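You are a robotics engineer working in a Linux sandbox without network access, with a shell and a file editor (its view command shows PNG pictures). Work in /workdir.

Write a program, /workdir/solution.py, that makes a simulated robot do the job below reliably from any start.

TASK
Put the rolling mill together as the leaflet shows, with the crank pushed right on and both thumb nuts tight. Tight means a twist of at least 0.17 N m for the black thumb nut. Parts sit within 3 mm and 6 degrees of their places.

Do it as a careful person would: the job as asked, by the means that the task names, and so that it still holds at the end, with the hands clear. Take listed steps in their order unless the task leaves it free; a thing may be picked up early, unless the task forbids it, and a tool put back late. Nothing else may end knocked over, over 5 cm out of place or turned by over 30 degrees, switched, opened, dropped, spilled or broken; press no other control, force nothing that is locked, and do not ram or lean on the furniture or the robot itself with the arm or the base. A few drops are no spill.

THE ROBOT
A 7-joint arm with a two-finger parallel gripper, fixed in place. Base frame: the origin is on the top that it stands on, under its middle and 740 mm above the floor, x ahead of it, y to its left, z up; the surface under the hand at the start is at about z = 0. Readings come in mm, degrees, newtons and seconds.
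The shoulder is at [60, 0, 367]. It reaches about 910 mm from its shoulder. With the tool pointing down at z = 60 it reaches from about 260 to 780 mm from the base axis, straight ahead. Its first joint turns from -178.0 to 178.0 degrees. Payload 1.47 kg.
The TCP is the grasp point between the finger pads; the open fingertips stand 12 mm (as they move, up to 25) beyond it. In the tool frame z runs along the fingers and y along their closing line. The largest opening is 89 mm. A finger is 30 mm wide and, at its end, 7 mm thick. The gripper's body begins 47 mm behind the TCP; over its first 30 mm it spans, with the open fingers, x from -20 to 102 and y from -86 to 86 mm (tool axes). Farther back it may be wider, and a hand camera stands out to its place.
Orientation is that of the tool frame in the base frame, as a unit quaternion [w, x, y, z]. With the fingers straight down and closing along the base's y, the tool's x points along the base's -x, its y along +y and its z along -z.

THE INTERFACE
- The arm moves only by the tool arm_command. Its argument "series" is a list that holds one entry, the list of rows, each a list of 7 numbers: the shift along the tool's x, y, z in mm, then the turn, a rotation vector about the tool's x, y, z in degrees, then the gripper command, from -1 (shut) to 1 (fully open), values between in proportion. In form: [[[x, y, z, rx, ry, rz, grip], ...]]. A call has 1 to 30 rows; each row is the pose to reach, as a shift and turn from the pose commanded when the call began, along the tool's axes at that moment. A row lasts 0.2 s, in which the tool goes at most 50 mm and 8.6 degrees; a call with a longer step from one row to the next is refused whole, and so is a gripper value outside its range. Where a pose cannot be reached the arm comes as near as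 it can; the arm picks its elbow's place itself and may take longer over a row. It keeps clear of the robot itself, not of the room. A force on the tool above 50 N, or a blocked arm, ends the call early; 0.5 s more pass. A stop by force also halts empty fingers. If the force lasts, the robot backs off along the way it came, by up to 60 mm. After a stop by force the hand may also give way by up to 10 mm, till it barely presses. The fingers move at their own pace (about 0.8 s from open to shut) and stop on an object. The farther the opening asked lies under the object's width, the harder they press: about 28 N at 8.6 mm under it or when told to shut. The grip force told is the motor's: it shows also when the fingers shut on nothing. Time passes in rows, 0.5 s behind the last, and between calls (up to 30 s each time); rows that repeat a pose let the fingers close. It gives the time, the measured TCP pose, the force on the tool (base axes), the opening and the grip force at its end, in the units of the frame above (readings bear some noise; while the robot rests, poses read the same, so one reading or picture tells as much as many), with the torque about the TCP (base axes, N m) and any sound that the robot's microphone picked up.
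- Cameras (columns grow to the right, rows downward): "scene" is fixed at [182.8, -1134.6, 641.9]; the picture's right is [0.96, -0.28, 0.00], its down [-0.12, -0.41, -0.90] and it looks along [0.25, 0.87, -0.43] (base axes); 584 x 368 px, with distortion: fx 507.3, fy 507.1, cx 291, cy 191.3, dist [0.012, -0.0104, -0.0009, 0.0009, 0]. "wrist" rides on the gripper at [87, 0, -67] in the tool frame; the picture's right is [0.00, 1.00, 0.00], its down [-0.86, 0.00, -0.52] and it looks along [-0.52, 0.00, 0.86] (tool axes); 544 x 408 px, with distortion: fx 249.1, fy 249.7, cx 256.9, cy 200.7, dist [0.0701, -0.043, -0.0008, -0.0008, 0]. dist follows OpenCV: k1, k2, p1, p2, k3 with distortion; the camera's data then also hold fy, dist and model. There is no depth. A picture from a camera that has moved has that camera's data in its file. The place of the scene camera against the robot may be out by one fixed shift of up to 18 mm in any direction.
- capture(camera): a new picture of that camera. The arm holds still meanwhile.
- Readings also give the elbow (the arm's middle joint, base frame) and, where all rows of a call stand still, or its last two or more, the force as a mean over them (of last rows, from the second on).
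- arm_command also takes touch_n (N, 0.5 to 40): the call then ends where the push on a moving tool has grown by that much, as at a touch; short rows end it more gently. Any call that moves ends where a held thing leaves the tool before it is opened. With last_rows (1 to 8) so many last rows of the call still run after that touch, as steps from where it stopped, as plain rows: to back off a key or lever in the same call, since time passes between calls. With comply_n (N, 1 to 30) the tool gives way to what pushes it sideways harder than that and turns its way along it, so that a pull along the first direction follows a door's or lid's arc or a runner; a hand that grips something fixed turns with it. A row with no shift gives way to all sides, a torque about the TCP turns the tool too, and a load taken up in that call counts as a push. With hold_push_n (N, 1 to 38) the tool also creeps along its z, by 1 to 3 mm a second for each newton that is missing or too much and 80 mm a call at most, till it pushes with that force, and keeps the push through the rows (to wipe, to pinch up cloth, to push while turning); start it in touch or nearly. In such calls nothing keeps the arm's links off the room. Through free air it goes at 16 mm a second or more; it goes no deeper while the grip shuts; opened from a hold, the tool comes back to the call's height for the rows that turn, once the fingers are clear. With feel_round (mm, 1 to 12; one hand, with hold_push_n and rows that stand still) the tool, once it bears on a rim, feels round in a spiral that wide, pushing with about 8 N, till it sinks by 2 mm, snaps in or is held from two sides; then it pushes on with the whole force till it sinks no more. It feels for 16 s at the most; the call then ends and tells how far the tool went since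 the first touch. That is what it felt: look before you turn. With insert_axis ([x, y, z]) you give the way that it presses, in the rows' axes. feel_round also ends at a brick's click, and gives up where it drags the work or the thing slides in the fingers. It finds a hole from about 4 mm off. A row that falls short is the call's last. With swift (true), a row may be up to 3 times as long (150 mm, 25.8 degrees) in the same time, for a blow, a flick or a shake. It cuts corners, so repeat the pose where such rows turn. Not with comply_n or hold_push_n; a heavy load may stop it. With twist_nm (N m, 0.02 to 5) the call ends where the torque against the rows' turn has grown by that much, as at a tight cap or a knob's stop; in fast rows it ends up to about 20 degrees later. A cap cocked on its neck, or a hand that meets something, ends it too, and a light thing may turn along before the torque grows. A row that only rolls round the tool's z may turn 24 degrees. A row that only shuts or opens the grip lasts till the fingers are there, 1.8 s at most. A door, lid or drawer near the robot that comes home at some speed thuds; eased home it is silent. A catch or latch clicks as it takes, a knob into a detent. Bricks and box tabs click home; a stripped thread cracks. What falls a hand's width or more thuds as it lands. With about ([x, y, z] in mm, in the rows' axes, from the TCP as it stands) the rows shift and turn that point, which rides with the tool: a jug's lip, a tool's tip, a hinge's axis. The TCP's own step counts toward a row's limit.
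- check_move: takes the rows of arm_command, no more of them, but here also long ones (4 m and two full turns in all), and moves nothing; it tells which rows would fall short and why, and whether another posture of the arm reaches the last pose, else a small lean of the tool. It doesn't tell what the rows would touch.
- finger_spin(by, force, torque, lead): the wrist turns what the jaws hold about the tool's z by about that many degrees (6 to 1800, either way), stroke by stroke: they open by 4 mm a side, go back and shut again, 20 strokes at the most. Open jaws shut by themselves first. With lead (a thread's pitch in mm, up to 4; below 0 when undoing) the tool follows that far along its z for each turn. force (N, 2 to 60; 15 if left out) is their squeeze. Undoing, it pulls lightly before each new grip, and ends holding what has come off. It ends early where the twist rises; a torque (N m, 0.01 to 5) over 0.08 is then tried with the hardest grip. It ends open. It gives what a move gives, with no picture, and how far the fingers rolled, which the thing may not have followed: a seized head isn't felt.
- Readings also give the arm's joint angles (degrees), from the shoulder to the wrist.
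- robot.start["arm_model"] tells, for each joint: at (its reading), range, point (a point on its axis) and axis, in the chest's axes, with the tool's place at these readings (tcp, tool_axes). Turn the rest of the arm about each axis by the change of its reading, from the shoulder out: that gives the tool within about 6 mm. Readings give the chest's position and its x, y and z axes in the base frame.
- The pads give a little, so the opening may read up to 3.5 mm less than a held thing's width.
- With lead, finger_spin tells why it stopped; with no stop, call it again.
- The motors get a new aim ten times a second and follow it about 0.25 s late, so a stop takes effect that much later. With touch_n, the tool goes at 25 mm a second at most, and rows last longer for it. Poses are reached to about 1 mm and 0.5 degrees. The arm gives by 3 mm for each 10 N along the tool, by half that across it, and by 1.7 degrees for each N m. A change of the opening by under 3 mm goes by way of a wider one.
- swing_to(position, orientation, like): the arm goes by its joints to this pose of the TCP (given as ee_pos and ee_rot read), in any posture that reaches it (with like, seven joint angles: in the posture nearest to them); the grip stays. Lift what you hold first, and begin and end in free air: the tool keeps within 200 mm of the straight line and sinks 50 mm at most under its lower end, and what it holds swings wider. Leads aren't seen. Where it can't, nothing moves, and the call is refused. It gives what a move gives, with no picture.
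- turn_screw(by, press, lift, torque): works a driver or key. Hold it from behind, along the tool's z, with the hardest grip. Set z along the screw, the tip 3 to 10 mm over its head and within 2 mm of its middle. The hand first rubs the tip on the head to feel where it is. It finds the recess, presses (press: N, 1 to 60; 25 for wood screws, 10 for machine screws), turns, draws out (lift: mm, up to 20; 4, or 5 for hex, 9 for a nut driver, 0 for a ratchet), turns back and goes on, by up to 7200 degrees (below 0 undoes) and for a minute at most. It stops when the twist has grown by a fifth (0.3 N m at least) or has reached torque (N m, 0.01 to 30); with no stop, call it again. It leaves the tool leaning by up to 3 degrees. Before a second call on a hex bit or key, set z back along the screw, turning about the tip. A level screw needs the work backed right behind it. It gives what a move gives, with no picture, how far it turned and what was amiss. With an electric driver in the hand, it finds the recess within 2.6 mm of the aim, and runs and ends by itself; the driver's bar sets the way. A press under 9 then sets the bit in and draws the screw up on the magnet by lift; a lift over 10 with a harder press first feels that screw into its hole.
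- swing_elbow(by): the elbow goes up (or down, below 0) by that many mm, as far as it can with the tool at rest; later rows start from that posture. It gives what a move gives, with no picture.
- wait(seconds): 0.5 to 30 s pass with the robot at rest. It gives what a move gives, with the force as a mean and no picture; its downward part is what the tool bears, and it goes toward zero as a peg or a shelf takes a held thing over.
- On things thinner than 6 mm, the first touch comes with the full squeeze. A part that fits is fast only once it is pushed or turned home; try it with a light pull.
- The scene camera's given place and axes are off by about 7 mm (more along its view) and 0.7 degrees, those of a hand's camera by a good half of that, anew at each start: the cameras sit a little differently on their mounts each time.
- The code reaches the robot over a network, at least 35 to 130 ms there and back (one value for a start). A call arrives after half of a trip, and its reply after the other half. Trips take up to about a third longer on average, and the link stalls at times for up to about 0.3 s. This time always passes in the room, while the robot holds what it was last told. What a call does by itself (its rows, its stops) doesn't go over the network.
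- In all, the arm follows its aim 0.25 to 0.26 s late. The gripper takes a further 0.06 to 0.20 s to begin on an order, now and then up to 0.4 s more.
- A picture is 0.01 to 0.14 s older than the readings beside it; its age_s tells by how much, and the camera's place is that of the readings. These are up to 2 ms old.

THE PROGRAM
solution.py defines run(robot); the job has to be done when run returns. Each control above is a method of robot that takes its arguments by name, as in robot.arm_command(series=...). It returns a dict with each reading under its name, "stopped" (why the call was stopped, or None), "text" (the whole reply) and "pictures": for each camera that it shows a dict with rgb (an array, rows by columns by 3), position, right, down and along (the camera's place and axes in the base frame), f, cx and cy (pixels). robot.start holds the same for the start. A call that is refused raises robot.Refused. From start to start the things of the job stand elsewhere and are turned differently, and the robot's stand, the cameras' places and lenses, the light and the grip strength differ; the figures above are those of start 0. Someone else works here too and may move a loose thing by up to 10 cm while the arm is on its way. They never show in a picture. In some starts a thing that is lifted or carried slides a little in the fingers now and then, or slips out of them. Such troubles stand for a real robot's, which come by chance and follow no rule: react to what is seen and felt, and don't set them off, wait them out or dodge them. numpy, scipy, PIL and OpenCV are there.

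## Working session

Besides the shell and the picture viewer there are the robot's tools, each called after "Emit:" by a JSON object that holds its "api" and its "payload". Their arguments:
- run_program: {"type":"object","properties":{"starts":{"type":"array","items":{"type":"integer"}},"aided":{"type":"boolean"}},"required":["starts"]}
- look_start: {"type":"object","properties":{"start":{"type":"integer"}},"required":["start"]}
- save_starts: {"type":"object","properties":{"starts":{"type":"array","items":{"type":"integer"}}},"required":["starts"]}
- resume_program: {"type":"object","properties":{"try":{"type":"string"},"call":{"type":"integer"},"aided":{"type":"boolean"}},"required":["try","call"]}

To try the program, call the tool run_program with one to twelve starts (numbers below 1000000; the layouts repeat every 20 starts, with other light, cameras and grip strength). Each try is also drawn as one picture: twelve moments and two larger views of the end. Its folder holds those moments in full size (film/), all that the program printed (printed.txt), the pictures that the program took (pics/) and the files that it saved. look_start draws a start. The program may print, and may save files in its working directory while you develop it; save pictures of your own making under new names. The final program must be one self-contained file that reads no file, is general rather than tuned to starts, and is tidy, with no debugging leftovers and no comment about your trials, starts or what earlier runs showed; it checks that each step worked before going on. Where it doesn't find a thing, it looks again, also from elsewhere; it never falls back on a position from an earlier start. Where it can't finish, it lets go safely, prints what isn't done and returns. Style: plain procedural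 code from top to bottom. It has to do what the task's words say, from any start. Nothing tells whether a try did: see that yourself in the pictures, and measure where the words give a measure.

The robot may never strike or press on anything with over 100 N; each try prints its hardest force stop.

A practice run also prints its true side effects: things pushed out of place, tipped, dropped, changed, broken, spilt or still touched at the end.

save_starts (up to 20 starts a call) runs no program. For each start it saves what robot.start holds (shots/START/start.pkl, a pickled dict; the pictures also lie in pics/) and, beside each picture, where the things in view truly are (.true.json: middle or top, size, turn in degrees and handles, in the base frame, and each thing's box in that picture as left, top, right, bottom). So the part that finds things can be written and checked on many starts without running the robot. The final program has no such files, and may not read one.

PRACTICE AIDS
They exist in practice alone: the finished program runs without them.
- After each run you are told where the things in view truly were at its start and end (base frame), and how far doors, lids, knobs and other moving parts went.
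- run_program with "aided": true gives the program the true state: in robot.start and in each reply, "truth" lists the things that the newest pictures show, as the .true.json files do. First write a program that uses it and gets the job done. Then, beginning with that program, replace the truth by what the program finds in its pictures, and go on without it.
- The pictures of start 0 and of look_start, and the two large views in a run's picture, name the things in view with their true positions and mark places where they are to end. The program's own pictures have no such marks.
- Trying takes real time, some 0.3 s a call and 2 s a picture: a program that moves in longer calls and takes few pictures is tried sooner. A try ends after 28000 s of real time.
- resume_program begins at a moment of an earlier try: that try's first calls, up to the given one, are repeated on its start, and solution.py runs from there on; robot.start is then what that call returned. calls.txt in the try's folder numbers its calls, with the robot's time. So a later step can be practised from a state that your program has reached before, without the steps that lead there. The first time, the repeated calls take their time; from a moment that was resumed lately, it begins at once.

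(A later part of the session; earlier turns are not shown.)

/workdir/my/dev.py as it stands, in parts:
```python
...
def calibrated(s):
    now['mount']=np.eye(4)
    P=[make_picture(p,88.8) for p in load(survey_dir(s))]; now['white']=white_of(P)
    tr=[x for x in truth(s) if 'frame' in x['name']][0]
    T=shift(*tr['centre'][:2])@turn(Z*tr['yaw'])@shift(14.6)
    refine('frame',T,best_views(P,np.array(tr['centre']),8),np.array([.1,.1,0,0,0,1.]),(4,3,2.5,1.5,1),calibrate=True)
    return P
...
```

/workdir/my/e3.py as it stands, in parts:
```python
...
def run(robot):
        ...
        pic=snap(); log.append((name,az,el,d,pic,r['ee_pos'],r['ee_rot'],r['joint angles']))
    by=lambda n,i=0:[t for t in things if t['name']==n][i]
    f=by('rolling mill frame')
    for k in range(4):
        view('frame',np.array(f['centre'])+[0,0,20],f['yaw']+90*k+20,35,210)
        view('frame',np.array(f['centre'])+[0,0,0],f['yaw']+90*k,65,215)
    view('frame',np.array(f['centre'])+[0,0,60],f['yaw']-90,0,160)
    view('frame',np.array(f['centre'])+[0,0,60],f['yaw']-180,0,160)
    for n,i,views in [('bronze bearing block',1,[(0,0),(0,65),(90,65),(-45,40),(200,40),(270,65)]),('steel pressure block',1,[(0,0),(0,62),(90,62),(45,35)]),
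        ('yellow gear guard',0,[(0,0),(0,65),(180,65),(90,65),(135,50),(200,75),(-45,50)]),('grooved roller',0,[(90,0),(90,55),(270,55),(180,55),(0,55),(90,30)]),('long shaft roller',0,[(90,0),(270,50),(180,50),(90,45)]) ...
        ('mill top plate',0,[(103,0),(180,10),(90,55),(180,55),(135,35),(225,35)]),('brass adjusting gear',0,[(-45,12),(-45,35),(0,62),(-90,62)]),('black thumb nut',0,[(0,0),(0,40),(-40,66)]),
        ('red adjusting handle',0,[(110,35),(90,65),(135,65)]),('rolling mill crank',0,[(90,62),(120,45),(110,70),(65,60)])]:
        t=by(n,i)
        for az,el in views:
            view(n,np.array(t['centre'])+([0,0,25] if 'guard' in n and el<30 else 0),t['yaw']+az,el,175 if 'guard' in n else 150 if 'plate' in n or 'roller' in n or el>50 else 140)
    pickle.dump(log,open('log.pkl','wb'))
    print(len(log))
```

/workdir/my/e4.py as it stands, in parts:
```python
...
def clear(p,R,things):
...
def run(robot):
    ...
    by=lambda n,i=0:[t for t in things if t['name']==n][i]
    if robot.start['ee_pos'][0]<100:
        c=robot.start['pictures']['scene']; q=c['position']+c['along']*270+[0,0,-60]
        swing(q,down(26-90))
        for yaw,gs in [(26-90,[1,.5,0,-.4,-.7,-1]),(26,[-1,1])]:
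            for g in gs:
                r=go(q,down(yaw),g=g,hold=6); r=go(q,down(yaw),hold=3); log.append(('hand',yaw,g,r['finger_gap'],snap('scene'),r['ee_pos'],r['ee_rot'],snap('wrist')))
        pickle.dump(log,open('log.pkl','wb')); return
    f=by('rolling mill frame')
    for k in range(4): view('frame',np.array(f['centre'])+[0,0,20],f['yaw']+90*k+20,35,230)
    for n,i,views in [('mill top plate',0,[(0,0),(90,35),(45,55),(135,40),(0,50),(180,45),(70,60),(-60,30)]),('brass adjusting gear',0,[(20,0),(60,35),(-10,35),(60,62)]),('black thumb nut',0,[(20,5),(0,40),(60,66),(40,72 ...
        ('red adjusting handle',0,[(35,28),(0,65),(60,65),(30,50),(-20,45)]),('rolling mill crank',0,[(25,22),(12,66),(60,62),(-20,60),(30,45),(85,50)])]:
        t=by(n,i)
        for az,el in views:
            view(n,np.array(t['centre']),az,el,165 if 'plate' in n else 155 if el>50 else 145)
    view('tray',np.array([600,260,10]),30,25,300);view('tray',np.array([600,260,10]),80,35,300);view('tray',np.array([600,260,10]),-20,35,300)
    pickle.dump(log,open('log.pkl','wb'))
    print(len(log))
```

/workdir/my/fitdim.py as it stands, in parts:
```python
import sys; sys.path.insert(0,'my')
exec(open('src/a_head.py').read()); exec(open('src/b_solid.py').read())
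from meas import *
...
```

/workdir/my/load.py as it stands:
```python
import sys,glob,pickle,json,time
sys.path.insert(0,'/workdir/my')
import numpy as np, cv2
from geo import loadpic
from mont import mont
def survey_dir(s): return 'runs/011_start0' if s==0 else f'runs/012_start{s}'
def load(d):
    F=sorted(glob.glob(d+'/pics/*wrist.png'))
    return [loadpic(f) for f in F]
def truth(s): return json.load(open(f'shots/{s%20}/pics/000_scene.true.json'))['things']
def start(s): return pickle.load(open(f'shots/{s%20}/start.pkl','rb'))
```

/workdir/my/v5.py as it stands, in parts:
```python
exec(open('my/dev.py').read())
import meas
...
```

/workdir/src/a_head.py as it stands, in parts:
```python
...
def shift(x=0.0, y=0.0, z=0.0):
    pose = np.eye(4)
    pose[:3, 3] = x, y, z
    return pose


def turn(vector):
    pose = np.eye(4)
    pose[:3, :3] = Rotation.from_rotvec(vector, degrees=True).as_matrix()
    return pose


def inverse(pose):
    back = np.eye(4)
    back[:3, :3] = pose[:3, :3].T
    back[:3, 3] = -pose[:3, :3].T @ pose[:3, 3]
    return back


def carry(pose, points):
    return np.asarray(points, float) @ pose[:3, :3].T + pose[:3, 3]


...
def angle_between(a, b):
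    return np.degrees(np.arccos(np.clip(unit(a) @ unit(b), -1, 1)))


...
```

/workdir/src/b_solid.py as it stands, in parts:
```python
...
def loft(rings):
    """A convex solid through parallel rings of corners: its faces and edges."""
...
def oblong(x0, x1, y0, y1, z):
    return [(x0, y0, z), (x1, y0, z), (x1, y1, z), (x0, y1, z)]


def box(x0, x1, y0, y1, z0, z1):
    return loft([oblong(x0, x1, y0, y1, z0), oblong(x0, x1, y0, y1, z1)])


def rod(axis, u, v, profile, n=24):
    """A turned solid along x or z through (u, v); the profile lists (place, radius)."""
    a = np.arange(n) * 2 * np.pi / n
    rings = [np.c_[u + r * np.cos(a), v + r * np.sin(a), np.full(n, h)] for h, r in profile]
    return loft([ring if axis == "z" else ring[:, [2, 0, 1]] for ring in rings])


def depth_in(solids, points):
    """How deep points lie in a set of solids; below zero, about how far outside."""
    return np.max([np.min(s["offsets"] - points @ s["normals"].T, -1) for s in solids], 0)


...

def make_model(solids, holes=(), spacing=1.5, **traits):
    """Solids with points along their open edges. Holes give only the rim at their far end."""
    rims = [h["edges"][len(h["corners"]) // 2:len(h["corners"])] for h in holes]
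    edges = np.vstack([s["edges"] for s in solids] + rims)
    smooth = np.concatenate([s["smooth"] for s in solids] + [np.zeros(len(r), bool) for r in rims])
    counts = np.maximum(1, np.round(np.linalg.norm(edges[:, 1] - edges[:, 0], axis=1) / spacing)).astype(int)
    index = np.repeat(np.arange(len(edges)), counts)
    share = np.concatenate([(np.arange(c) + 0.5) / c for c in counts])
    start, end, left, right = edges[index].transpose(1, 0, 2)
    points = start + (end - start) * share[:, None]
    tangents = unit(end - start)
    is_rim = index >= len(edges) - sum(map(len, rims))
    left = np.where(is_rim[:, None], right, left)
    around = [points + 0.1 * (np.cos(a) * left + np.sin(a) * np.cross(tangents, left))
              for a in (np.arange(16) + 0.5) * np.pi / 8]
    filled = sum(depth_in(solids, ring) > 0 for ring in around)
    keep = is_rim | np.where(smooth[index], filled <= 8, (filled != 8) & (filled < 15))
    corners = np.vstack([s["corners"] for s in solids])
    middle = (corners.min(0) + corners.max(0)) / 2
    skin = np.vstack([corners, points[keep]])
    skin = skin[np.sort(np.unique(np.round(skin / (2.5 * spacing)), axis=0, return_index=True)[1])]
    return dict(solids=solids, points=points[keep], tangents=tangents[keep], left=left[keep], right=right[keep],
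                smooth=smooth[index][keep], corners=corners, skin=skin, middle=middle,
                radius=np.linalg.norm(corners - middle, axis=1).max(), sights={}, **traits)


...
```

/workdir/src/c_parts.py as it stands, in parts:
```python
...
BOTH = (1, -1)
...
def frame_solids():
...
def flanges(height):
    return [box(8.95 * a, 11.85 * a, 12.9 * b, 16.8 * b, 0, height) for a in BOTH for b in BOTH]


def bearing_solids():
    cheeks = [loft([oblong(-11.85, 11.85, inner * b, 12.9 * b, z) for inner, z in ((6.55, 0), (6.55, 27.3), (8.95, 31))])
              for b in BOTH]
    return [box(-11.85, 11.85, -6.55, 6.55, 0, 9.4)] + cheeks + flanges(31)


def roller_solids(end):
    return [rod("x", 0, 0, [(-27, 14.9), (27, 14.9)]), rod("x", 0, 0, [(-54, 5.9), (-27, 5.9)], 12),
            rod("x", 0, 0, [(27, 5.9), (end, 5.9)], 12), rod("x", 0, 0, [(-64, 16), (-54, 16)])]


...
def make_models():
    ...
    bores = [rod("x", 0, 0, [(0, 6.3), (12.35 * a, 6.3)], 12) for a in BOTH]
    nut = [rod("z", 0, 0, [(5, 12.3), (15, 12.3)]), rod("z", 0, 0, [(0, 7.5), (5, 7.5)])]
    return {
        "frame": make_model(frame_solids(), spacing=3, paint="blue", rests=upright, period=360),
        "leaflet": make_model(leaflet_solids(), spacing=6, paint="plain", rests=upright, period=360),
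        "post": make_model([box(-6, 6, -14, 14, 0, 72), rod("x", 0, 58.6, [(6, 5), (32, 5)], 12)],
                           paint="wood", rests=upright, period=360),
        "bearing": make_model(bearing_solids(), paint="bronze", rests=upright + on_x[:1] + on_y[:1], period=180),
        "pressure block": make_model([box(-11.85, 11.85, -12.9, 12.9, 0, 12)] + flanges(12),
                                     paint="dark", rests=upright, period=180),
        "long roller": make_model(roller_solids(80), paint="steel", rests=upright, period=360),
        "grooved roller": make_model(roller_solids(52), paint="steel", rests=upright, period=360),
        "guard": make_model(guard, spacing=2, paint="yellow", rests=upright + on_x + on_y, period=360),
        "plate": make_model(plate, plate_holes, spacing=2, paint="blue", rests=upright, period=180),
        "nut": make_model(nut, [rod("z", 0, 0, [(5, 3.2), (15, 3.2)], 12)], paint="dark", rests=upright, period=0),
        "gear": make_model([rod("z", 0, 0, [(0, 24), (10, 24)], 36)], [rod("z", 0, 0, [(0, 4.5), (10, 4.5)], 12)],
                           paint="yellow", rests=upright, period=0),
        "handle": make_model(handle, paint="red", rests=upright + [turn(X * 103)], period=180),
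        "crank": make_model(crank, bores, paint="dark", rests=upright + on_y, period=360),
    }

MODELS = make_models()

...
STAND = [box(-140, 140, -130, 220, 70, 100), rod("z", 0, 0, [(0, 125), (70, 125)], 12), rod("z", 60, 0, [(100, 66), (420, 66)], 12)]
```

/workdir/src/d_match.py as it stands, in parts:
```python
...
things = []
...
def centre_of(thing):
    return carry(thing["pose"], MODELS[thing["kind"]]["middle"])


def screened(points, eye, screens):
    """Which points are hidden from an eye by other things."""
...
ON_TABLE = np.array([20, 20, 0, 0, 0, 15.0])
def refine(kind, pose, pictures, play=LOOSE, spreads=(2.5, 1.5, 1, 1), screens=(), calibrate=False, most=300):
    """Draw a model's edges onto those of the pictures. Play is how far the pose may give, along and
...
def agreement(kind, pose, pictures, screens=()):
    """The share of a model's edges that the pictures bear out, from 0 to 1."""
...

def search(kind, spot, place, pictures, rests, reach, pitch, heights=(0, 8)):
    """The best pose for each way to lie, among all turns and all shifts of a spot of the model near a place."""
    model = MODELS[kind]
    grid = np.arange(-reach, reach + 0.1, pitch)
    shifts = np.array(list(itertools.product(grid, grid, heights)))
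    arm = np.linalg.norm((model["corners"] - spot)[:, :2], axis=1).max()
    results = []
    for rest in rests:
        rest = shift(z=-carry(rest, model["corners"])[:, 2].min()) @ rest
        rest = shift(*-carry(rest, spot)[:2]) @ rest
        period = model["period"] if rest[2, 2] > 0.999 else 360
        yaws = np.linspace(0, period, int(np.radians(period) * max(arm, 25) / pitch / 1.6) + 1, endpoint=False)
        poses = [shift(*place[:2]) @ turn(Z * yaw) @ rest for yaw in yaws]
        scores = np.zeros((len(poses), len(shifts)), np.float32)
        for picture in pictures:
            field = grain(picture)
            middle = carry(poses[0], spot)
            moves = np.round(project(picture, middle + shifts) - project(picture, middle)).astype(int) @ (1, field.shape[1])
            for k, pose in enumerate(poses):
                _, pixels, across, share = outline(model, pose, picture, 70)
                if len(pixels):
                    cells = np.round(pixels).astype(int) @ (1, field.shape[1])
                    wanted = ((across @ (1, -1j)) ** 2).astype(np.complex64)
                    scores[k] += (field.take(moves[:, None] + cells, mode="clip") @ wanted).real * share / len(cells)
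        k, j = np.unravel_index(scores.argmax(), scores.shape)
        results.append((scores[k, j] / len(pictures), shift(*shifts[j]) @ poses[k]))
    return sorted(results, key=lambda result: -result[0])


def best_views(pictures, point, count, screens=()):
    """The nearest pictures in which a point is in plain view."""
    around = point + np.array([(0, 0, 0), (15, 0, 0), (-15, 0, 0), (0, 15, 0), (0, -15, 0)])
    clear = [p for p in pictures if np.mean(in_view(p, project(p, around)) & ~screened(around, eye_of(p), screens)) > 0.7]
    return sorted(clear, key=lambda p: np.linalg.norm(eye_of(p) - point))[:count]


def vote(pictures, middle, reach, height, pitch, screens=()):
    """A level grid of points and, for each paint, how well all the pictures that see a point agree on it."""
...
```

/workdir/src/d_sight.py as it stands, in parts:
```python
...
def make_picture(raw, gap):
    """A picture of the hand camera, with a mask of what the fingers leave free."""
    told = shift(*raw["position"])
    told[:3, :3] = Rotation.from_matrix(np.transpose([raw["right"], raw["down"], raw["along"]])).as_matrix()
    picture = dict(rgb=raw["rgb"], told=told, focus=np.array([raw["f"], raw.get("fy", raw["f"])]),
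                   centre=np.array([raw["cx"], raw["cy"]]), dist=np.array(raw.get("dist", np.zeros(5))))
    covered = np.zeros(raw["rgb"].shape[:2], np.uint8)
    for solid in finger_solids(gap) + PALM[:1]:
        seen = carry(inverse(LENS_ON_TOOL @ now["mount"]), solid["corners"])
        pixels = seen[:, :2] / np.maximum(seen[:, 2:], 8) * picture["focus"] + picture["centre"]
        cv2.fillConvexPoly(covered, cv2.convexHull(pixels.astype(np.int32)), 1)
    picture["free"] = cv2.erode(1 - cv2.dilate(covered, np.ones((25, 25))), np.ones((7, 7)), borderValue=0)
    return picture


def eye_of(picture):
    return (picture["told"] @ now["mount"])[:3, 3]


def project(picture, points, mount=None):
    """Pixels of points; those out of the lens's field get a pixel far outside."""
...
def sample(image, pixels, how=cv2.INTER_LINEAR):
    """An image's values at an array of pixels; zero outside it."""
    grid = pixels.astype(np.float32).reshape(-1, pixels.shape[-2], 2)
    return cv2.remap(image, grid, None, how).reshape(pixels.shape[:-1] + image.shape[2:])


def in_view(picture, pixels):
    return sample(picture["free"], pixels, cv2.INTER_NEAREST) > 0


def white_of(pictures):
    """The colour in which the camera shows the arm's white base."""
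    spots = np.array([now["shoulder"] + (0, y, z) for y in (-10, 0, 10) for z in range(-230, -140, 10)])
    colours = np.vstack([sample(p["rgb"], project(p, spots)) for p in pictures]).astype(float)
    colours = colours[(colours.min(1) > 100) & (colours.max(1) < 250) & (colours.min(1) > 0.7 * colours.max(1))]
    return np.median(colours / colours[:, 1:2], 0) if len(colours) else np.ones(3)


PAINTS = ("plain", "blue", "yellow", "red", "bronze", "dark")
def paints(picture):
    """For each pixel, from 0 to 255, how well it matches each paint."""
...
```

View /workdir/my/t.png

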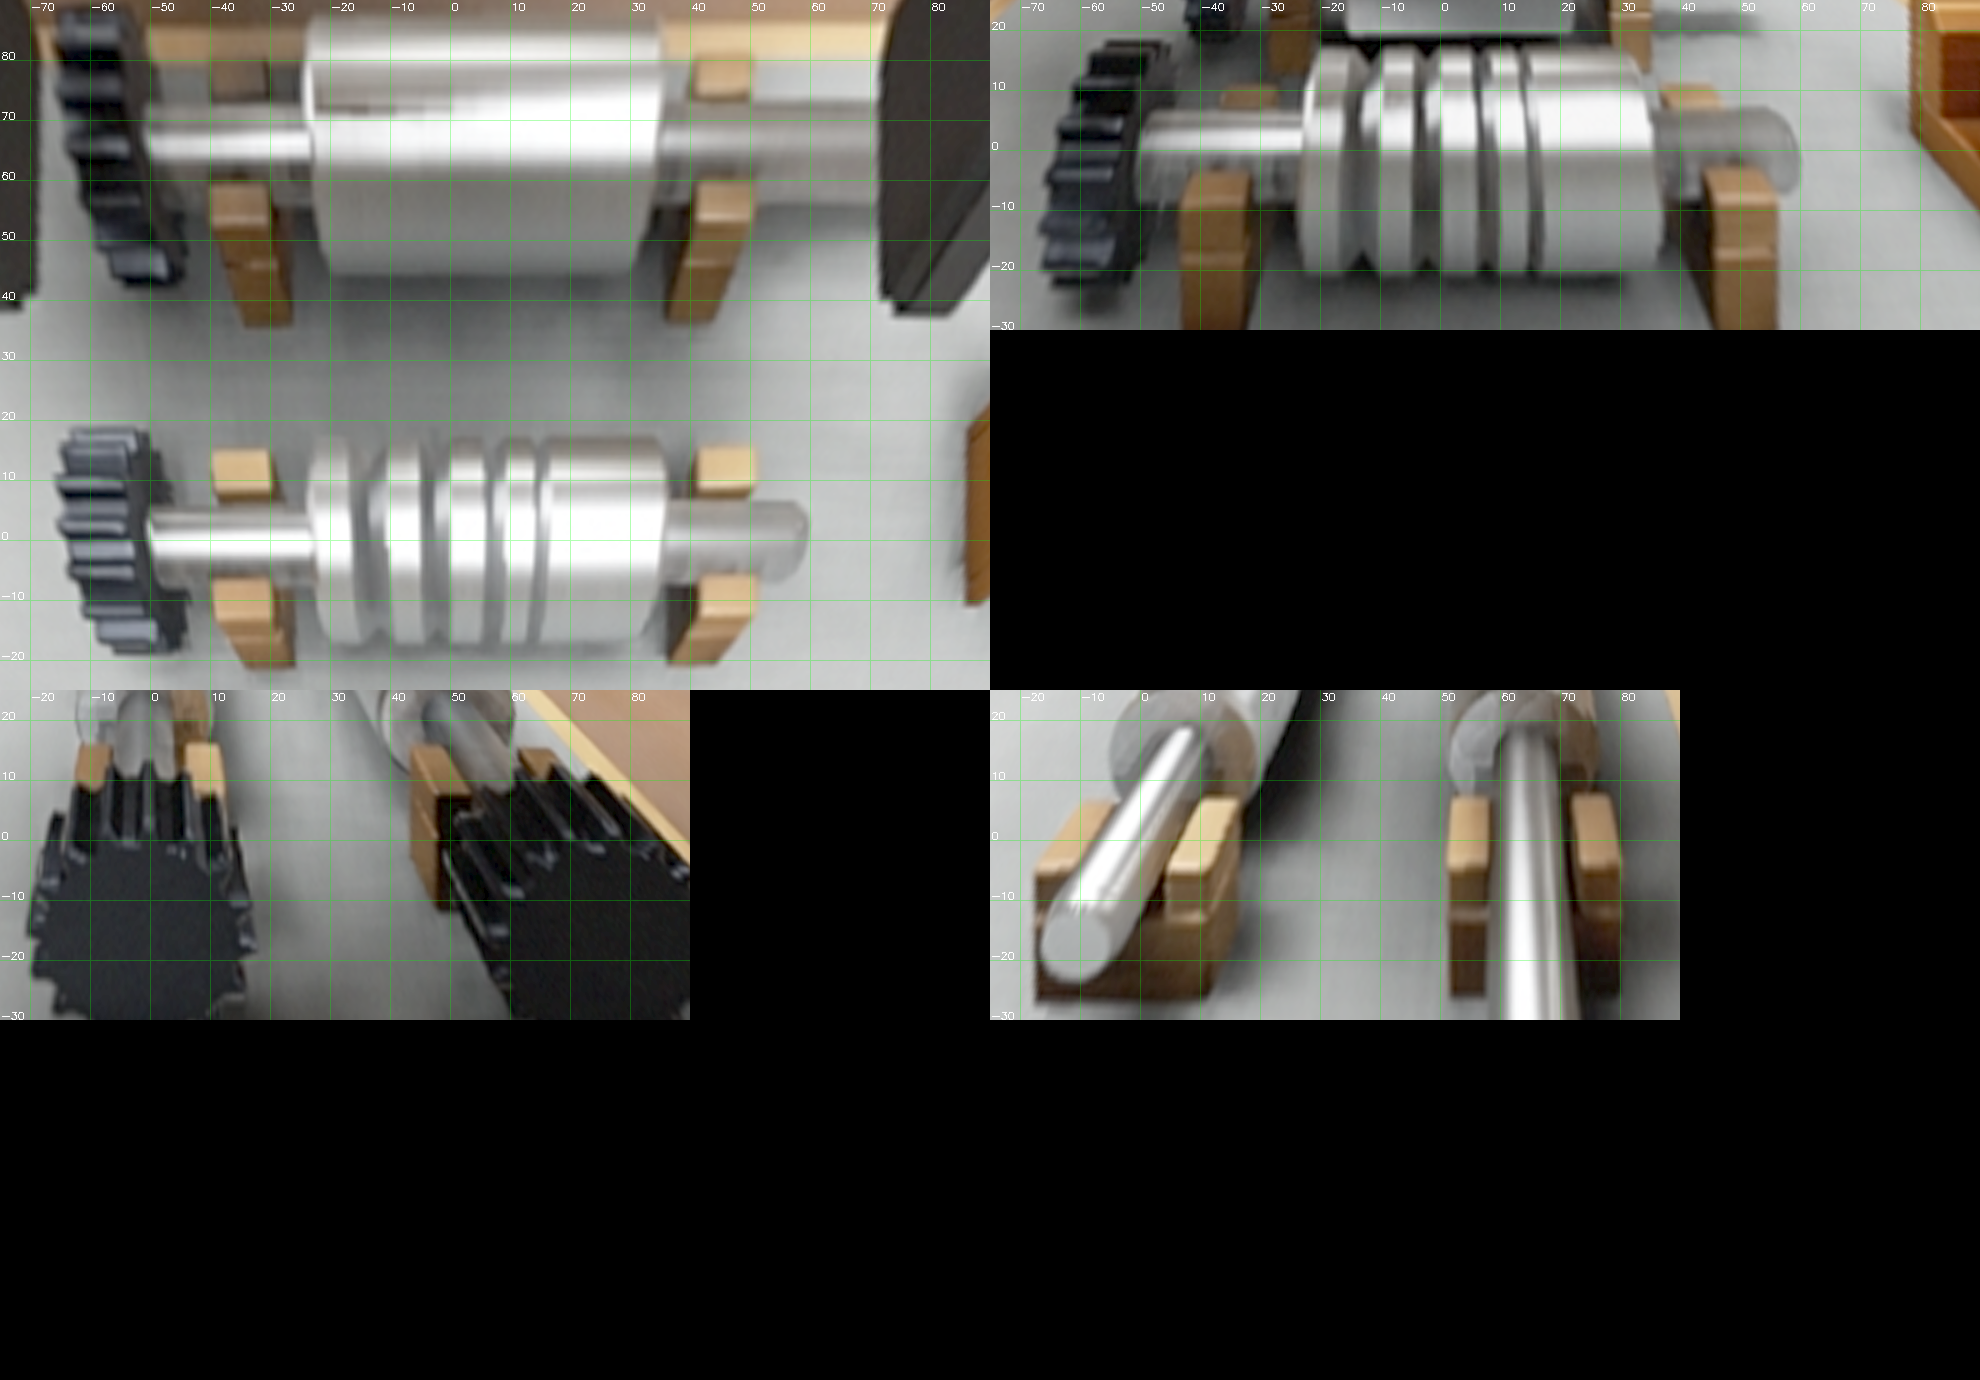

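```bash
cd /workdir && python3 - <<'E'
s=open('src/c_parts.py').read()
a=s.index('def roller_solids'); b=s.index('MODELS = make_models()')
s=s[:a]+'''def roller_solids(end, lands):
    return [rod("x", 0, 0, [(-64, 16), (-54, 16)]), rod("x", 0, 0, [(-54, 5.9), (end, 5.9)], 12)] + [
        rod("x", 0, 0, [(a, 14.9), (b, 14.9)]) for a, b in lands]


def make_models():
    """Each kind of thing with its paint, the ways it may lie, and the turn about z that leaves it alike."""
    on_x, on_y = [turn(Y * 90 * a) for a in BOTH], [turn(X * 90 * a) for a in BOTH]
    easel = loft([oblong(-210, 210, 0, 193, 0), oblong(-210, 210, 0, 193, 4), oblong(-210, 210, 150, 156, 270)])
    cradles = [box(35.5 * a, 44.5 * a, y + 6.5 * b, y + 13.5 * b, 8, 30) for a in BOTH for b in BOTH for y in (35, 100)]
    rests = [box(-120, -5, y - 4, y + 4, 8, 16) for y in (40, 100)] + [rod("z", x, y, [(8, 9), (16, 9)], 12)
                                                                       for x, y in ((85, -75), (0, -40), (-85, -40))]
    rests += [box(29, 41, 56, 84, 8, 80), rod("x", 70, 66.6, [(41, 5), (67, 5)], 12), rod("z", 85, -75, [(16, 3), (24, 3)], 12)]
    lands = [(-27, -20.5), (-14.5, -9.8), (-5.2, 0.1), (3.2, 7.3), (9.8, 27)]
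    guard = [box(-9.25, -6.95, -22, 22, 0, 108), box(-6.95, 9.25, -19.7, 19.7, 105.7, 108)]
    guard += [box(-6.95, 9.25, 19.7 * b, 22 * b, 0, 108) for b in BOTH]
    plate = [box(-29, 29, -18, 18, 0, 10)] + [box(29 * a, 51 * a, -51, 51, 0, 10) for a in BOTH]
    plate += [rod("z", x, 0, [(10, 3.9), (23.5, 3.9)], 12) for x in (-40, 0, 40)]
    plate_holes = [rod("z", 40 * a, 40 * b, [(0, 3.5), (10, 3.5)], 12) for a in BOTH for b in BOTH]
    handle = [rod("x", 0, 46.4, [(-28.6, 6), (28.6, 6)], 12), rod("z", 0, 0, [(0, 16), (10, 16)]),
              rod("z", 0, 0, [(10, 7.2), (42, 7.2)], 12)]
    crank = [rod("x", 0, 0, [(-12.35, 11), (12.35, 11)]), box(-5.5, 1.5, -5.4, 5.4, -47, -9),
             rod("x", 0, -39.7, [(1.5, 6.9), (36.5, 6.9)], 12)]
    bores = [rod("x", 0, 0, [(0, 6.3), (12.35 * a, 6.3)], 12) for a in BOTH]
    nut = [rod("z", 0, 0, [(5, 12.3), (15, 12.3)]), rod("z", 0, 0, [(0, 7.5), (5, 7.5)])]
    return {
        "frame": make_model(frame_solids(), spacing=3),
        "leaflet": make_model([loft([oblong(-210, 210, 0, 4, 4), oblong(-210, 210, 150, 154, 268)])], spacing=6),
        "easel": make_model([easel], spacing=6),
        "roller tray": make_model([box(-130, 130, -145, 145, 0, 8)] + cradles, [box(-123, 123, -138, 138, 0, 8)], spacing=4),
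        "gear tray": make_model([box(-135, 135, -145, 145, 0, 8)] + rests, [box(-128, 128, -138, 138, 0, 8)], spacing=4),
        "plate": make_model(plate, plate_holes, spacing=2, paint="blue", painted=3, period=180, feet=(0, 8, 16)),
        "guard": make_model(guard, spacing=2, paint="yellow", painted=4, falls=on_x + on_y),
        "gear": make_model([rod("z", 0, 0, [(0, 24), (10, 24)], 36)], [rod("z", 0, 0, [(0, 4.5), (10, 4.5)], 12)],
                           paint="yellow", period=0, feet=(0, 8, 16)),
        "handle": make_model(handle, paint="red", period=180, falls=[turn(X * 103)]),
        "long roller": make_model(roller_solids(80, [(-27, 27)]), paint="dark", feet=(0, 12)),
        "grooved roller": make_model(roller_solids(52, lands), paint="dark", feet=(0, 12)),
        "crank": make_model(crank, bores, paint="dark", falls=[turn(X * 96 * a) for a in BOTH]),
        "bearing": make_model(bearing_solids(), paint="bronze", painted=3, period=180, falls=on_x[:1] + on_y[:1]),
        "pressure block": make_model([box(-11.85, 11.85, -12.9, 12.9, 0, 12)] + flanges(12), paint="dark", period=180),
        "nut": make_model(nut, [rod("z", 0, 0, [(5, 3.2), (15, 3.2)], 12)], paint="dark", period=0,
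                          falls=[turn(X * 50), turn(X * 90), turn(X * 180)]),
    }


'''+s[b:]
open('src/c_parts.py','w').write(s)
s=open('src/b_solid.py').read()
s=s.replace("def make_model(solids, holes=(), spacing=1.5, **traits):","def make_model(solids, holes=(), spacing=1.5, paint=None, painted=1, period=360, falls=(), feet=(0, 8)):")
s=s.replace("""    return dict(solids=solids, points""","""    core = np.vstack([(s["corners"] + s["corners"].mean(0)) / 2 for s in solids[:painted]])
    return dict(solids=solids, points""")
s=s.replace("sights={}, **traits)","sights={}, core=core,\n                paint=paint, period=period, rests=[np.eye(4), *falls], feet=feet)")
open('src/b_solid.py','w').write(s)
s=open('src/d_match.py').read()
s=s.replace('''def search(kind, spot, place, pictures, rests, reach, pitch, heights=(0, 8)):
    """The best pose for each way to lie, among all turns and all shifts of a spot of the model near a place."""
    model = MODELS[kind]
    grid = np.arange(-reach, reach + 0.1, pitch)
    shifts = np.array(list(itertools.product(grid, grid, heights)))
''','''def search(kind, place, pictures, rests, reach, pitch):
    """The best pose for each way to lie, among all turns and shifts that bring the model's paint near a place."""
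    model = MODELS[kind]
    spot, grid = model["core"].mean(0), np.arange(-reach, reach + 0.1, pitch)
    shifts = np.array(list(itertools.product(grid, grid, model["feet"])))
''')
s=s.replace('''period = model["period"] if rest[2, 2] > 0.999 else 360''','''period = model["period"] if abs(rest[2, 2]) > 0.999 else 360''')
open('src/d_match.py','w').write(s)
s=open('src/c_parts.py').read()
s=s.replace('make_model(frame_solids(), spacing=3)','make_model(frame_solids(), spacing=3, paint="blue", painted=15, feet=(0,))')
open('src/c_parts.py','w').write(s)
s=open('src/d_sight.py').read()
s=s.replace('''    colours = np.vstack([sample(p["rgb"], project(p, spots)) for p in pictures]).astype(float)
''','''    colours = np.vstack([sample(p["rgb"] * p["free"][..., None], project(p, spots)) for p in pictures]).astype(float)
''').replace('''    picture["free"] =''','''    covered[int(picture["centre"][1] + 0.7 * picture["focus"][1]):] = 1
    picture["free"] =''')
open('src/d_sight.py','w').write(s)
E
cat > src/d_find.py <<'E'


# ----------------------------------------------------------------- finding

WANTED = {"plate": 1, "guard": 1, "gear": 2, "handle": 1, "long roller": 1, "grooved roller": 1, "crank": 1,
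          "bearing": 4, "pressure block": 2, "nut": 2}


def inside(thing, points):
    return depth_in(MODELS[thing["kind"]]["solids"], carry(inverse(thing["pose"]), points))


def find_frame(pictures):
    grid, votes = vote(pictures, (400, 100), 640, 70, 8)
    blue = ndimage.uniform_filter(votes[..., PAINTS.index("blue")] ** 2, 11)
    place = grid[np.unravel_index(blue.argmax(), blue.shape)]
    views = best_views(pictures, place, 5)
    if blue.max() > 0.3 and views:
        pose = search("frame", place, views, [np.eye(4)], 28, 4)[0][1]
        return refine("frame", pose, views, ON_TABLE, (5, 3, 2, 1.5))


def plain_oblongs(pictures, length, width, count):
    """Poses of the best plain-coloured oblongs of that size on the table, clear of what is known."""
    grid, votes = vote(pictures, (400, 100), 640, 12, 8)
    plain = votes[..., 0] * (np.maximum(np.abs(grid[..., 0]) - 170, np.abs(grid[..., 1] - 45) - 205) > 0)
    for thing in things:
        plain *= inside(thing, grid) < -10
    offsets = np.stack(np.meshgrid(*[np.arange(-280, 281, 8)] * 2, indexing="ij"), -1)
    yaws, merits = np.arange(0, 180, 3), []
    for yaw in yaws:
        out = (np.abs(offsets @ turn(Z * yaw)[:2, :2]) - (length / 2, width / 2)).max(-1)
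        core, border = out < 0, (out >= 0) & (out < 30)
        merits.append(cv2.filter2D(plain, -1, core / core.sum() - 0.5 * border / border.sum(), borderType=cv2.BORDER_CONSTANT))
    merits = np.array(merits)
    for _ in range(count):
        k, i, j = np.unravel_index(merits.argmax(), merits.shape)
        yield shift(*grid[i, j, :2]) @ turn(Z * yaws[k])
        merits[:, np.linalg.norm(grid - grid[i, j], axis=2) < 0.8 * width] = -1


def find_fixtures(pictures):
    """Add the leaflet's easel and the two trays to the things."""
    trials = [refine("leaflet", place @ turn(Z * yaw) @ shift(y=-95), pictures, ON_TABLE, (10, 7, 4, 2, 1.5))
              for place in plain_oblongs(pictures, 420, 190, 2) for yaw in (0, 180)]
    merits = [agreement("leaflet", pose, pictures) for pose in trials]
    log("leaflet", np.round(merits, 2))
    things.append(dict(kind="easel", pose=trials[np.argmax(merits)], merit=max(merits)))
    for place in list(plain_oblongs(pictures, 276, 250, 2)):
        views = best_views(pictures, place[:3, 3], 4, things)
        trials = [dict(kind=kind, pose=refine(kind, place @ turn(Z * yaw), views, ON_TABLE, (8, 5, 3, 1.5)))
                  for kind in ("roller tray", "gear tray") for yaw in (0, 90, 180, 270)]
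        for trial in trials:
            trial["merit"] = agreement(trial["kind"], trial["pose"], views, things)
        log("tray", np.round([t["merit"] for t in trials], 2))
        things.append(max(trials, key=lambda trial: trial["merit"]))


def paint_spots(pictures, middle, reach, screens):
    """For each paint, the places where the pictures agree on a patch of it, the clearest first."""
    layers = [vote(pictures, middle, reach, height, 4, screens) for height in (12, 28, 50)]
    spots = {}
    for k, paint in enumerate(PAINTS[1:], 1):
        width = {"blue": 7, "yellow": 2.5}.get(paint, 1.3)
        strength = np.array([ndimage.gaussian_filter(votes[..., k] ** 2, width) for _, votes in layers])
        best = strength.max(0)
        peaks = np.argwhere((best == ndimage.maximum_filter(best, int(4 * width + 3))) & (best > 0.05))
        spots[paint] = [(best[i, j], layers[strength[:, i, j].argmax()][0][i, j])
                        for i, j in sorted(peaks.tolist(), key=lambda peak: -best[tuple(peak)])]
    return spots


def paint_share(kind, pose, pictures, screens):
    model = MODELS[kind]
    points, values = carry(pose, model["core"]), [[0]]
    for picture in pictures:
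        pixels = project(picture, points)
        seen = in_view(picture, pixels) & ~screened(points, eye_of(picture), screens)
        values.append(sample(paints(picture), pixels, cv2.INTER_NEAREST)[seen, PAINTS.index(model["paint"])] / 255)
    return np.concatenate(values).mean()


def judge(kind, pose, pictures, screens):
    """A thing refined from a first guess, with how well the pictures bear it out."""
    pose = refine(kind, pose, pictures, screens=screens)
    edges, paint = agreement(kind, pose, pictures, screens), paint_share(kind, pose, pictures, screens)
    return dict(kind=kind, pose=pose, merit=edges * min(1, 0.4 + 1.5 * paint), edges=edges, paint=paint)


def overlap(thing, others):
    points = carry(thing["pose"], MODELS[thing["kind"]]["skin"])
    near = [o for o in others if np.linalg.norm(centre_of(o) - centre_of(thing)) < MODELS[o["kind"]]["radius"] + MODELS[thing["kind"]]["radius"]]
    return any(max(inside(o, points).max(), inside(thing, carry(o["pose"], MODELS[o["kind"]]["skin"])).max()) > 4.5
               or np.linalg.norm(centre_of(o) - centre_of(thing)) < 15 for o in near)


def find_parts(pictures, wanted, middle, reach):
    """Look for parts of the wanted kinds and numbers round a place, besides the known things."""
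    screens = [t for t in things if t["kind"] in ("frame", "easel")]
    spots, guesses = paint_spots(pictures, middle, reach, screens), []
    for kind in wanted:
        model = MODELS[kind]
        free = [place for _, place in spots[model["paint"]]
                if depth_in(STAND, place + 60 * Z) < -10 and all(inside(t, place) < -4 for t in screens)]
        for place in free[:{"dark": 16, "bronze": 9}.get(model["paint"], 4)]:
            views = best_views(pictures, place, 4, screens)
            if views:
                found = search(kind, place, views, model["rests"], 18 if kind in ("plate", "guard") else 9, 3)
                guesses += [dict(judge(kind, pose, views, screens), coarse=score) for score, pose in found[:2] if score > 0.15]
    chosen = []
    for guess in sorted(guesses, key=lambda guess: -guess["merit"]):
        if not overlap(guess, things + chosen):
            guess["spare"] = sum(t["kind"] == guess["kind"] for t in chosen) >= wanted[guess["kind"]]
            chosen.append(guess)
    return chosen
E
cat >> my/dev.py <<'E'
exec(open('src/d_find.py').read())
def log(*a): print('   ',*a)
NAMES={'frame':'rolling mill frame','plate':'mill top plate','guard':'yellow gear guard','gear':'brass adjusting gear','handle':'red adjusting handle','long roller':'long shaft roller','grooved roller':'grooved roller','crank':'rolling mill crank','bearing':'bronze bearing block','pressure block':'steel pressure block','nut':'black thumb nut'}
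def report(found,tr,allofthem=False):
    used=set(); line=[]
    for t in found:
        c=centre_of(t); d,i=min((np.linalg.norm(c-x['centre']),i) for i,x in enumerate(tr)); x=tr[i]
        tilt=angle_between(t['pose'][:3,2],Z)
        ok=d<8 and x['name']==NAMES[t['kind']]
        if ok: used.add(i)
        if ok and not t.get('spare') and d<3 and not allofthem: line.append(f"{t['kind'][:4]} {t['merit']:.2f}/{d:.1f}"); continue
        if t['merit']>.3 or ok or not t.get('spare'): print(f"   {'ok ' if ok else 'BAD'} {'spare' if t.get('spare') else ''} {t['kind']} {c.round()} m={t['merit']:.2f} e={t['edges']:.2f} p={t['paint']:.2f} c={t.get('coarse',0):.2f} tilt {tilt:.0f} | {x['name']} d={d:.1f} tilt {x['tilt']}")
    print('   '+' '.join(line))
    for i,x in enumerate(tr):
        if i not in used and 'frame' not in x['name']: print('   MISSED',x['name'],x['centre'],x['tilt'])
E
cat > my/v6.py <<'E'
exec(open('my/dev.py').read())
for s in map(int,sys.argv[1:]):
    P=calibrated(s); things.clear(); t=time.time(); print(s)
    things.append(dict(kind='frame',pose=find_frame(P)))
    find_fixtures(P); t1=time.time()
    F=find_parts(P,WANTED,things[0]['pose'][:2,3],560)
    report(F,truth(s)); print('   time',round(t1-t,1),round(time.time()-t1,1))
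E
export OMP_NUM_THREADS=1 OPENBLAS_NUM_THREADS=1; python3 my/v6.py 0 1 2 > /tmp/a & python3 my/v6.py 3 4 5 >/tmp/b; wait; cat /tmp/a /tmp/b
```

```text
0
    leaflet [0.72 0.27 0.09 0.09]
    tray [0.39 0.48 0.43 0.64 0.2  0.33 0.29 0.37]
    tray [0.16 0.37 0.18 0.41 0.15 0.39 0.15 0.58]
   BAD  nut [775. 147.  16.] m=0.81 e=0.81 p=0.75 c=0.73 tilt 2 | brass adjusting gear d=85.0 tilt 0
   BAD spare nut [276. -83.  13.] m=0.51 e=0.51 p=0.86 c=0.31 tilt 90 | grooved roller d=27.2 tilt 11
   BAD  bearing [423. -69.  15.] m=0.49 e=0.49 p=0.45 c=0.32 tilt 91 | bronze bearing block d=9.1 tilt 0
   BAD spare pressure block [ 244. -139.   14.] m=0.48 e=0.48 p=0.76 c=0.17 tilt 9 | grooved roller d=51.4 tilt 11
   BAD spare nut [ 270. -112.   10.] m=0.46 e=0.46 p=0.40 c=0.16 tilt 51 | grooved roller d=22.0 tilt 11
   BAD spare nut [313. -79.  18.] m=0.46 e=0.58 p=0.26 c=0.37 tilt 91 | grooved roller d=43.2 tilt 11
   BAD spare nut [213. -51.  12.] m=0.44 e=0.44 p=0.56 c=0.27 tilt 78 | long shaft roller d=33.8 tilt 11
   BAD spare pressure block [240. -36.   9.] m=0.40 e=0.40 p=0.46 c=0.25 tilt 3 | long shaft roller d=23.9 tilt 11
   BAD spare crank [330.  50.  14.] m=0.38 e=0.38 p=0.45 c=0.22 tilt 85 | steel pressure block d=24.7 tilt 0
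   BAD spare nut [255. -16.  20.] m=0.34 e=0.42 p=0.26 c=0.27 tilt 166 | long shaft roller d=36.6 tilt 11
   BAD spare nut [647. 320.   5.] m=0.31 e=0.31 p=0.79 c=0.27 tilt 6 | brass adjusting gear d=138.0 tilt 0
   BAD spare guard [628. 158.  10.] m=0.30 e=0.35 p=0.31 c=0.27 tilt 87 | brass adjusting gear d=30.8 tilt 0
   nut 0.79/0.8 plat 0.79/0.7 gear 0.74/1.9 bear 0.73/2.0 pres 0.72/1.8 gear 0.71/0.7 bear 0.70/1.4 bear 0.68/1.2 pres 0.67/0.8 long 0.66/1.7 cran 0.65/0.9 hand 0.62/0.6 groo 0.61/1.2 guar 0.56/0.8
   MISSED bronze bearing block [425.0, -71.0, 24.0] 0
   time 2.0 10.6
1
    leaflet [0.65 0.3  0.09 0.09]
    tray [0.28 0.55 0.37 0.7  0.19 0.33 0.33 0.38]
    tray [0.2  0.44 0.17 0.48 0.22 0.39 0.24 0.61]
   BAD  nut [781. 263.  16.] m=0.80 e=0.80 p=0.82 c=0.73 tilt 2 | brass adjusting gear d=58.4 tilt 0
   BAD spare nut [207. -45.  20.] m=0.47 e=0.47 p=0.80 c=0.25 tilt 10 | long shaft roller d=69.0 tilt 11
   BAD spare nut [565. 271.  15.] m=0.42 e=0.43 p=0.39 c=0.35 tilt 91 | mill top plate d=28.4 tilt 0
   BAD spare nut [289.  51.  11.] m=0.42 e=0.42 p=0.56 c=0.28 tilt 88 | long shaft roller d=60.1 tilt 11
   BAD spare nut [548. 290.  23.] m=0.41 e=0.41 p=0.43 c=0.22 tilt 45 | mill top plate d=34.9 tilt 0
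   BAD spare nut [227.   4.  11.] m=0.41 e=0.41 p=0.56 c=0.23 tilt 62 | long shaft roller d=31.9 tilt 11
   BAD spare nut [622. 288.  19.] m=0.40 e=0.40 p=0.52 c=0.33 tilt 92 | mill top plate d=40.2 tilt 0
   BAD spare pressure block [282. -64.   9.] m=0.38 e=0.38 p=0.49 c=0.19 tilt 7 | grooved roller d=24.6 tilt 11
   BAD spare pressure block [552. 291.   5.] m=0.33 e=0.40 p=0.29 c=0.18 tilt 13 | mill top plate d=38.6 tilt 0
   BAD spare bearing [ 370. -161.   10.] m=0.31 e=0.31 p=0.41 c=0.30 tilt 86 | yellow gear guard d=52.3 tilt 0
   plat 0.80/0.7 nut 0.80/1.8 guar 0.75/1.6 bear 0.75/1.5 bear 0.74/1.2 pres 0.71/1.9 cran 0.71/1.0 hand 0.69/1.1 gear 0.65/0.8 long 0.64/2.0 groo 0.63/1.2 bear 0.62/1.3 pres 0.59/1.2 gear 0.55/1.5 bear 0.43/2.6
   time 2.0 9.0
2
    leaflet [0.68 0.32 0.07 0.09]
    tray [0.25 0.53 0.36 0.67 0.22 0.33 0.27 0.39]
    tray [0.26 0.4  0.26 0.46 0.18 0.4  0.18 0.62]
   BAD  nut [869.  87.   9.] m=0.88 e=0.88 p=0.63 c=0.70 tilt 4 | black thumb nut d=106.5 tilt 0
   BAD spare nut [363. -19.  21.] m=0.50 e=0.50 p=0.43 c=0.34 tilt 81 | long shaft roller d=60.6 tilt 11
   BAD spare nut [ 348. -111.    9.] m=0.46 e=0.46 p=0.74 c=0.25 tilt 94 | grooved roller d=25.6 tilt 11
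   BAD  pressure block [ 276. -107.    4.] m=0.42 e=0.42 p=0.75 c=0.18 tilt 4 | long shaft roller d=68.0 tilt 11
   BAD spare nut [305. -54.  19.] m=0.39 e=0.43 p=0.33 c=0.31 tilt 90 | long shaft roller d=25.4 tilt 11
   BAD spare guard [495. 184.  35.] m=0.38 e=0.38 p=0.46 c=0.25 tilt 91 | yellow gear guard d=78.8 tilt 0
   BAD spare bearing [447. 123.  18.] m=0.32 e=0.32 p=0.57 c=0.29 tilt 90 | yellow gear guard d=36.2 tilt 0
   BAD spare nut [729. 338.  25.] m=0.31 e=0.31 p=0.56 c=0.26 tilt 46 | red adjusting handle d=75.8 tilt 0
   nut 0.88/0.4 plat 0.81/0.7 bear 0.78/0.6 bear 0.76/0.6 guar 0.75/0.4 bear 0.75/1.6 pres 0.74/1.1 hand 0.74/0.8 gear 0.73/0.6 gear 0.71/0.9 bear 0.71/1.3 cran 0.70/1.0 groo 0.67/1.2 long 0.66/2.5
   MISSED steel pressure block [675.0, -7.0, 6.0] 0
   time 1.8 8.9
3
    leaflet [0.74 0.31 0.11 0.14]
    tray [0.28 0.43 0.19 0.59 0.23 0.3  0.26 0.34]
    tray [0.24 0.37 0.31 0.41 0.26 0.37 0.26 0.63]
   BAD  nut [672. 170.  14.] m=0.73 e=0.73 p=0.64 c=0.60 tilt 3 | brass adjusting gear d=65.4 tilt 0
   BAD spare nut [691. 443.  13.] m=0.59 e=0.59 p=0.62 c=0.50 tilt 171 | rolling mill crank d=22.1 tilt 81
   BAD spare nut [ 289. -244.   15.] m=0.48 e=0.48 p=0.48 c=0.35 tilt 91 | bronze bearing block d=19.0 tilt 0
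   BAD spare nut [ 321. -129.   16.] m=0.46 e=0.46 p=0.99 c=0.39 tilt 92 | grooved roller d=30.5 tilt 11
   BAD spare pressure block [ 251. -119.    4.] m=0.37 e=0.37 p=0.49 c=0.21 tilt 12 | long shaft roller d=48.9 tilt 11
   BAD spare bearing [546. -90.  16.] m=0.34 e=0.34 p=0.80 c=0.26 tilt 99 | yellow gear guard d=38.1 tilt 0
   BAD spare nut [523. 139.  16.] m=0.33 e=0.33 p=0.43 c=0.23 tilt 50 | rolling mill frame d=106.9 tilt 0
   BAD spare guard [728. 182.  15.] m=0.31 e=0.33 p=0.37 c=0.18 tilt 86 | brass adjusting gear d=32.0 tilt 0
   BAD  crank [ 313. -380.   12.] m=0.25 e=0.25 p=0.57 c=0.15 tilt 104 | steel pressure block d=21.6 tilt 0
   plat 0.83/1.2 nut 0.78/0.9 gear 0.73/1.7 pres 0.73/1.0 hand 0.72/0.5 gear 0.72/1.7 bear 0.72/0.7 pres 0.72/1.3 bear 0.70/0.8 guar 0.67/1.2 bear 0.66/1.8 bear 0.65/1.0 long 0.63/1.2 groo 0.60/0.6
   MISSED rolling mill crank [697.0, 424.0, 23.0] 81
   time 2.2 10.8
4
    leaflet [0.72 0.28 0.1  0.14]
    tray [0.2  0.45 0.29 0.59 0.25 0.3  0.24 0.34]
    tray [0.29 0.45 0.29 0.51 0.26 0.43 0.26 0.61]
   BAD  nut [764. 147.  16.] m=0.87 e=0.87 p=0.99 c=0.78 tilt 4 | brass adjusting gear d=72.1 tilt 0
   ok   long roller [241. -59.  26.] m=0.69 e=0.69 p=0.94 c=0.35 tilt 6 | long shaft roller d=3.2 tilt 11
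   ok   handle [480. 166.  11.] m=0.64 e=0.64 p=0.70 c=0.32 tilt 102 | red adjusting handle d=3.3 tilt 102
   ok   grooved roller [ 275. -116.   26.] m=0.62 e=0.62 p=0.95 c=0.28 tilt 2 | grooved roller d=3.0 tilt 11
   BAD spare nut [285. -17.  16.] m=0.41 e=0.51 p=0.27 c=0.26 tilt 58 | long shaft roller d=62.7 tilt 11
   BAD spare nut [596. 302.   5.] m=0.40 e=0.45 p=0.33 c=0.34 tilt 13 | mill top plate d=67.1 tilt 0
   BAD spare crank [629. 208.  25.] m=0.35 e=0.51 p=0.19 c=0.36 tilt 91 | mill top plate d=43.2 tilt 0
   BAD spare nut [ 234. -163.   12.] m=0.35 e=0.35 p=0.76 c=0.22 tilt 60 | bronze bearing block d=54.7 tilt 0
   BAD spare pressure block [219. -63.   9.] m=0.30 e=0.38 p=0.27 c=0.20 tilt 16 | long shaft roller d=30.0 tilt 11
   guar 0.91/1.4 nut 0.88/1.4 plat 0.79/0.7 cran 0.71/1.0 gear 0.70/0.4 gear 0.69/0.9 bear 0.69/2.3 pres 0.68/1.6 bear 0.67/1.9 bear 0.65/2.4 bear 0.62/1.5 pres 0.49/1.2
   time 2.1 8.5
5
    leaflet [0.46 0.27 0.06 0.13]
    tray [0.19 0.43 0.17 0.46 0.17 0.36 0.23 0.62]
    tray [0.36 0.46 0.29 0.6  0.24 0.32 0.24 0.35]
   BAD  nut [733. 137.  16.] m=0.89 e=0.89 p=0.97 c=0.64 tilt 1 | black thumb nut d=81.9 tilt 0
   BAD spare nut [ 194. -142.   18.] m=0.47 e=0.47 p=0.78 c=0.20 tilt 85 | grooved roller d=25.0 tilt 11
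   BAD spare nut [166. -81.  10.] m=0.46 e=0.48 p=0.36 c=0.28 tilt 65 | long shaft roller d=22.4 tilt 11
   BAD spare crank [152. -68.  22.] m=0.42 e=0.44 p=0.38 c=0.26 tilt 90 | long shaft roller d=28.0 tilt 11
   BAD spare gear [247.  89.  10.] m=0.33 e=0.33 p=0.57 c=0.36 tilt 6 | yellow gear guard d=39.5 tilt 90
   guar 0.88/1.6 nut 0.85/0.8 plat 0.81/1.1 pres 0.77/1.6 gear 0.76/1.8 hand 0.75/0.6 bear 0.73/2.2 pres 0.72/2.0 bear 0.72/2.4 cran 0.71/0.6 bear 0.69/2.0 groo 0.61/2.2 bear 0.58/1.1 gear 0.58/1.2
   MISSED long shaft roller [178.0, -76.0, 28.0] 11
   time 1.9 8.0
```

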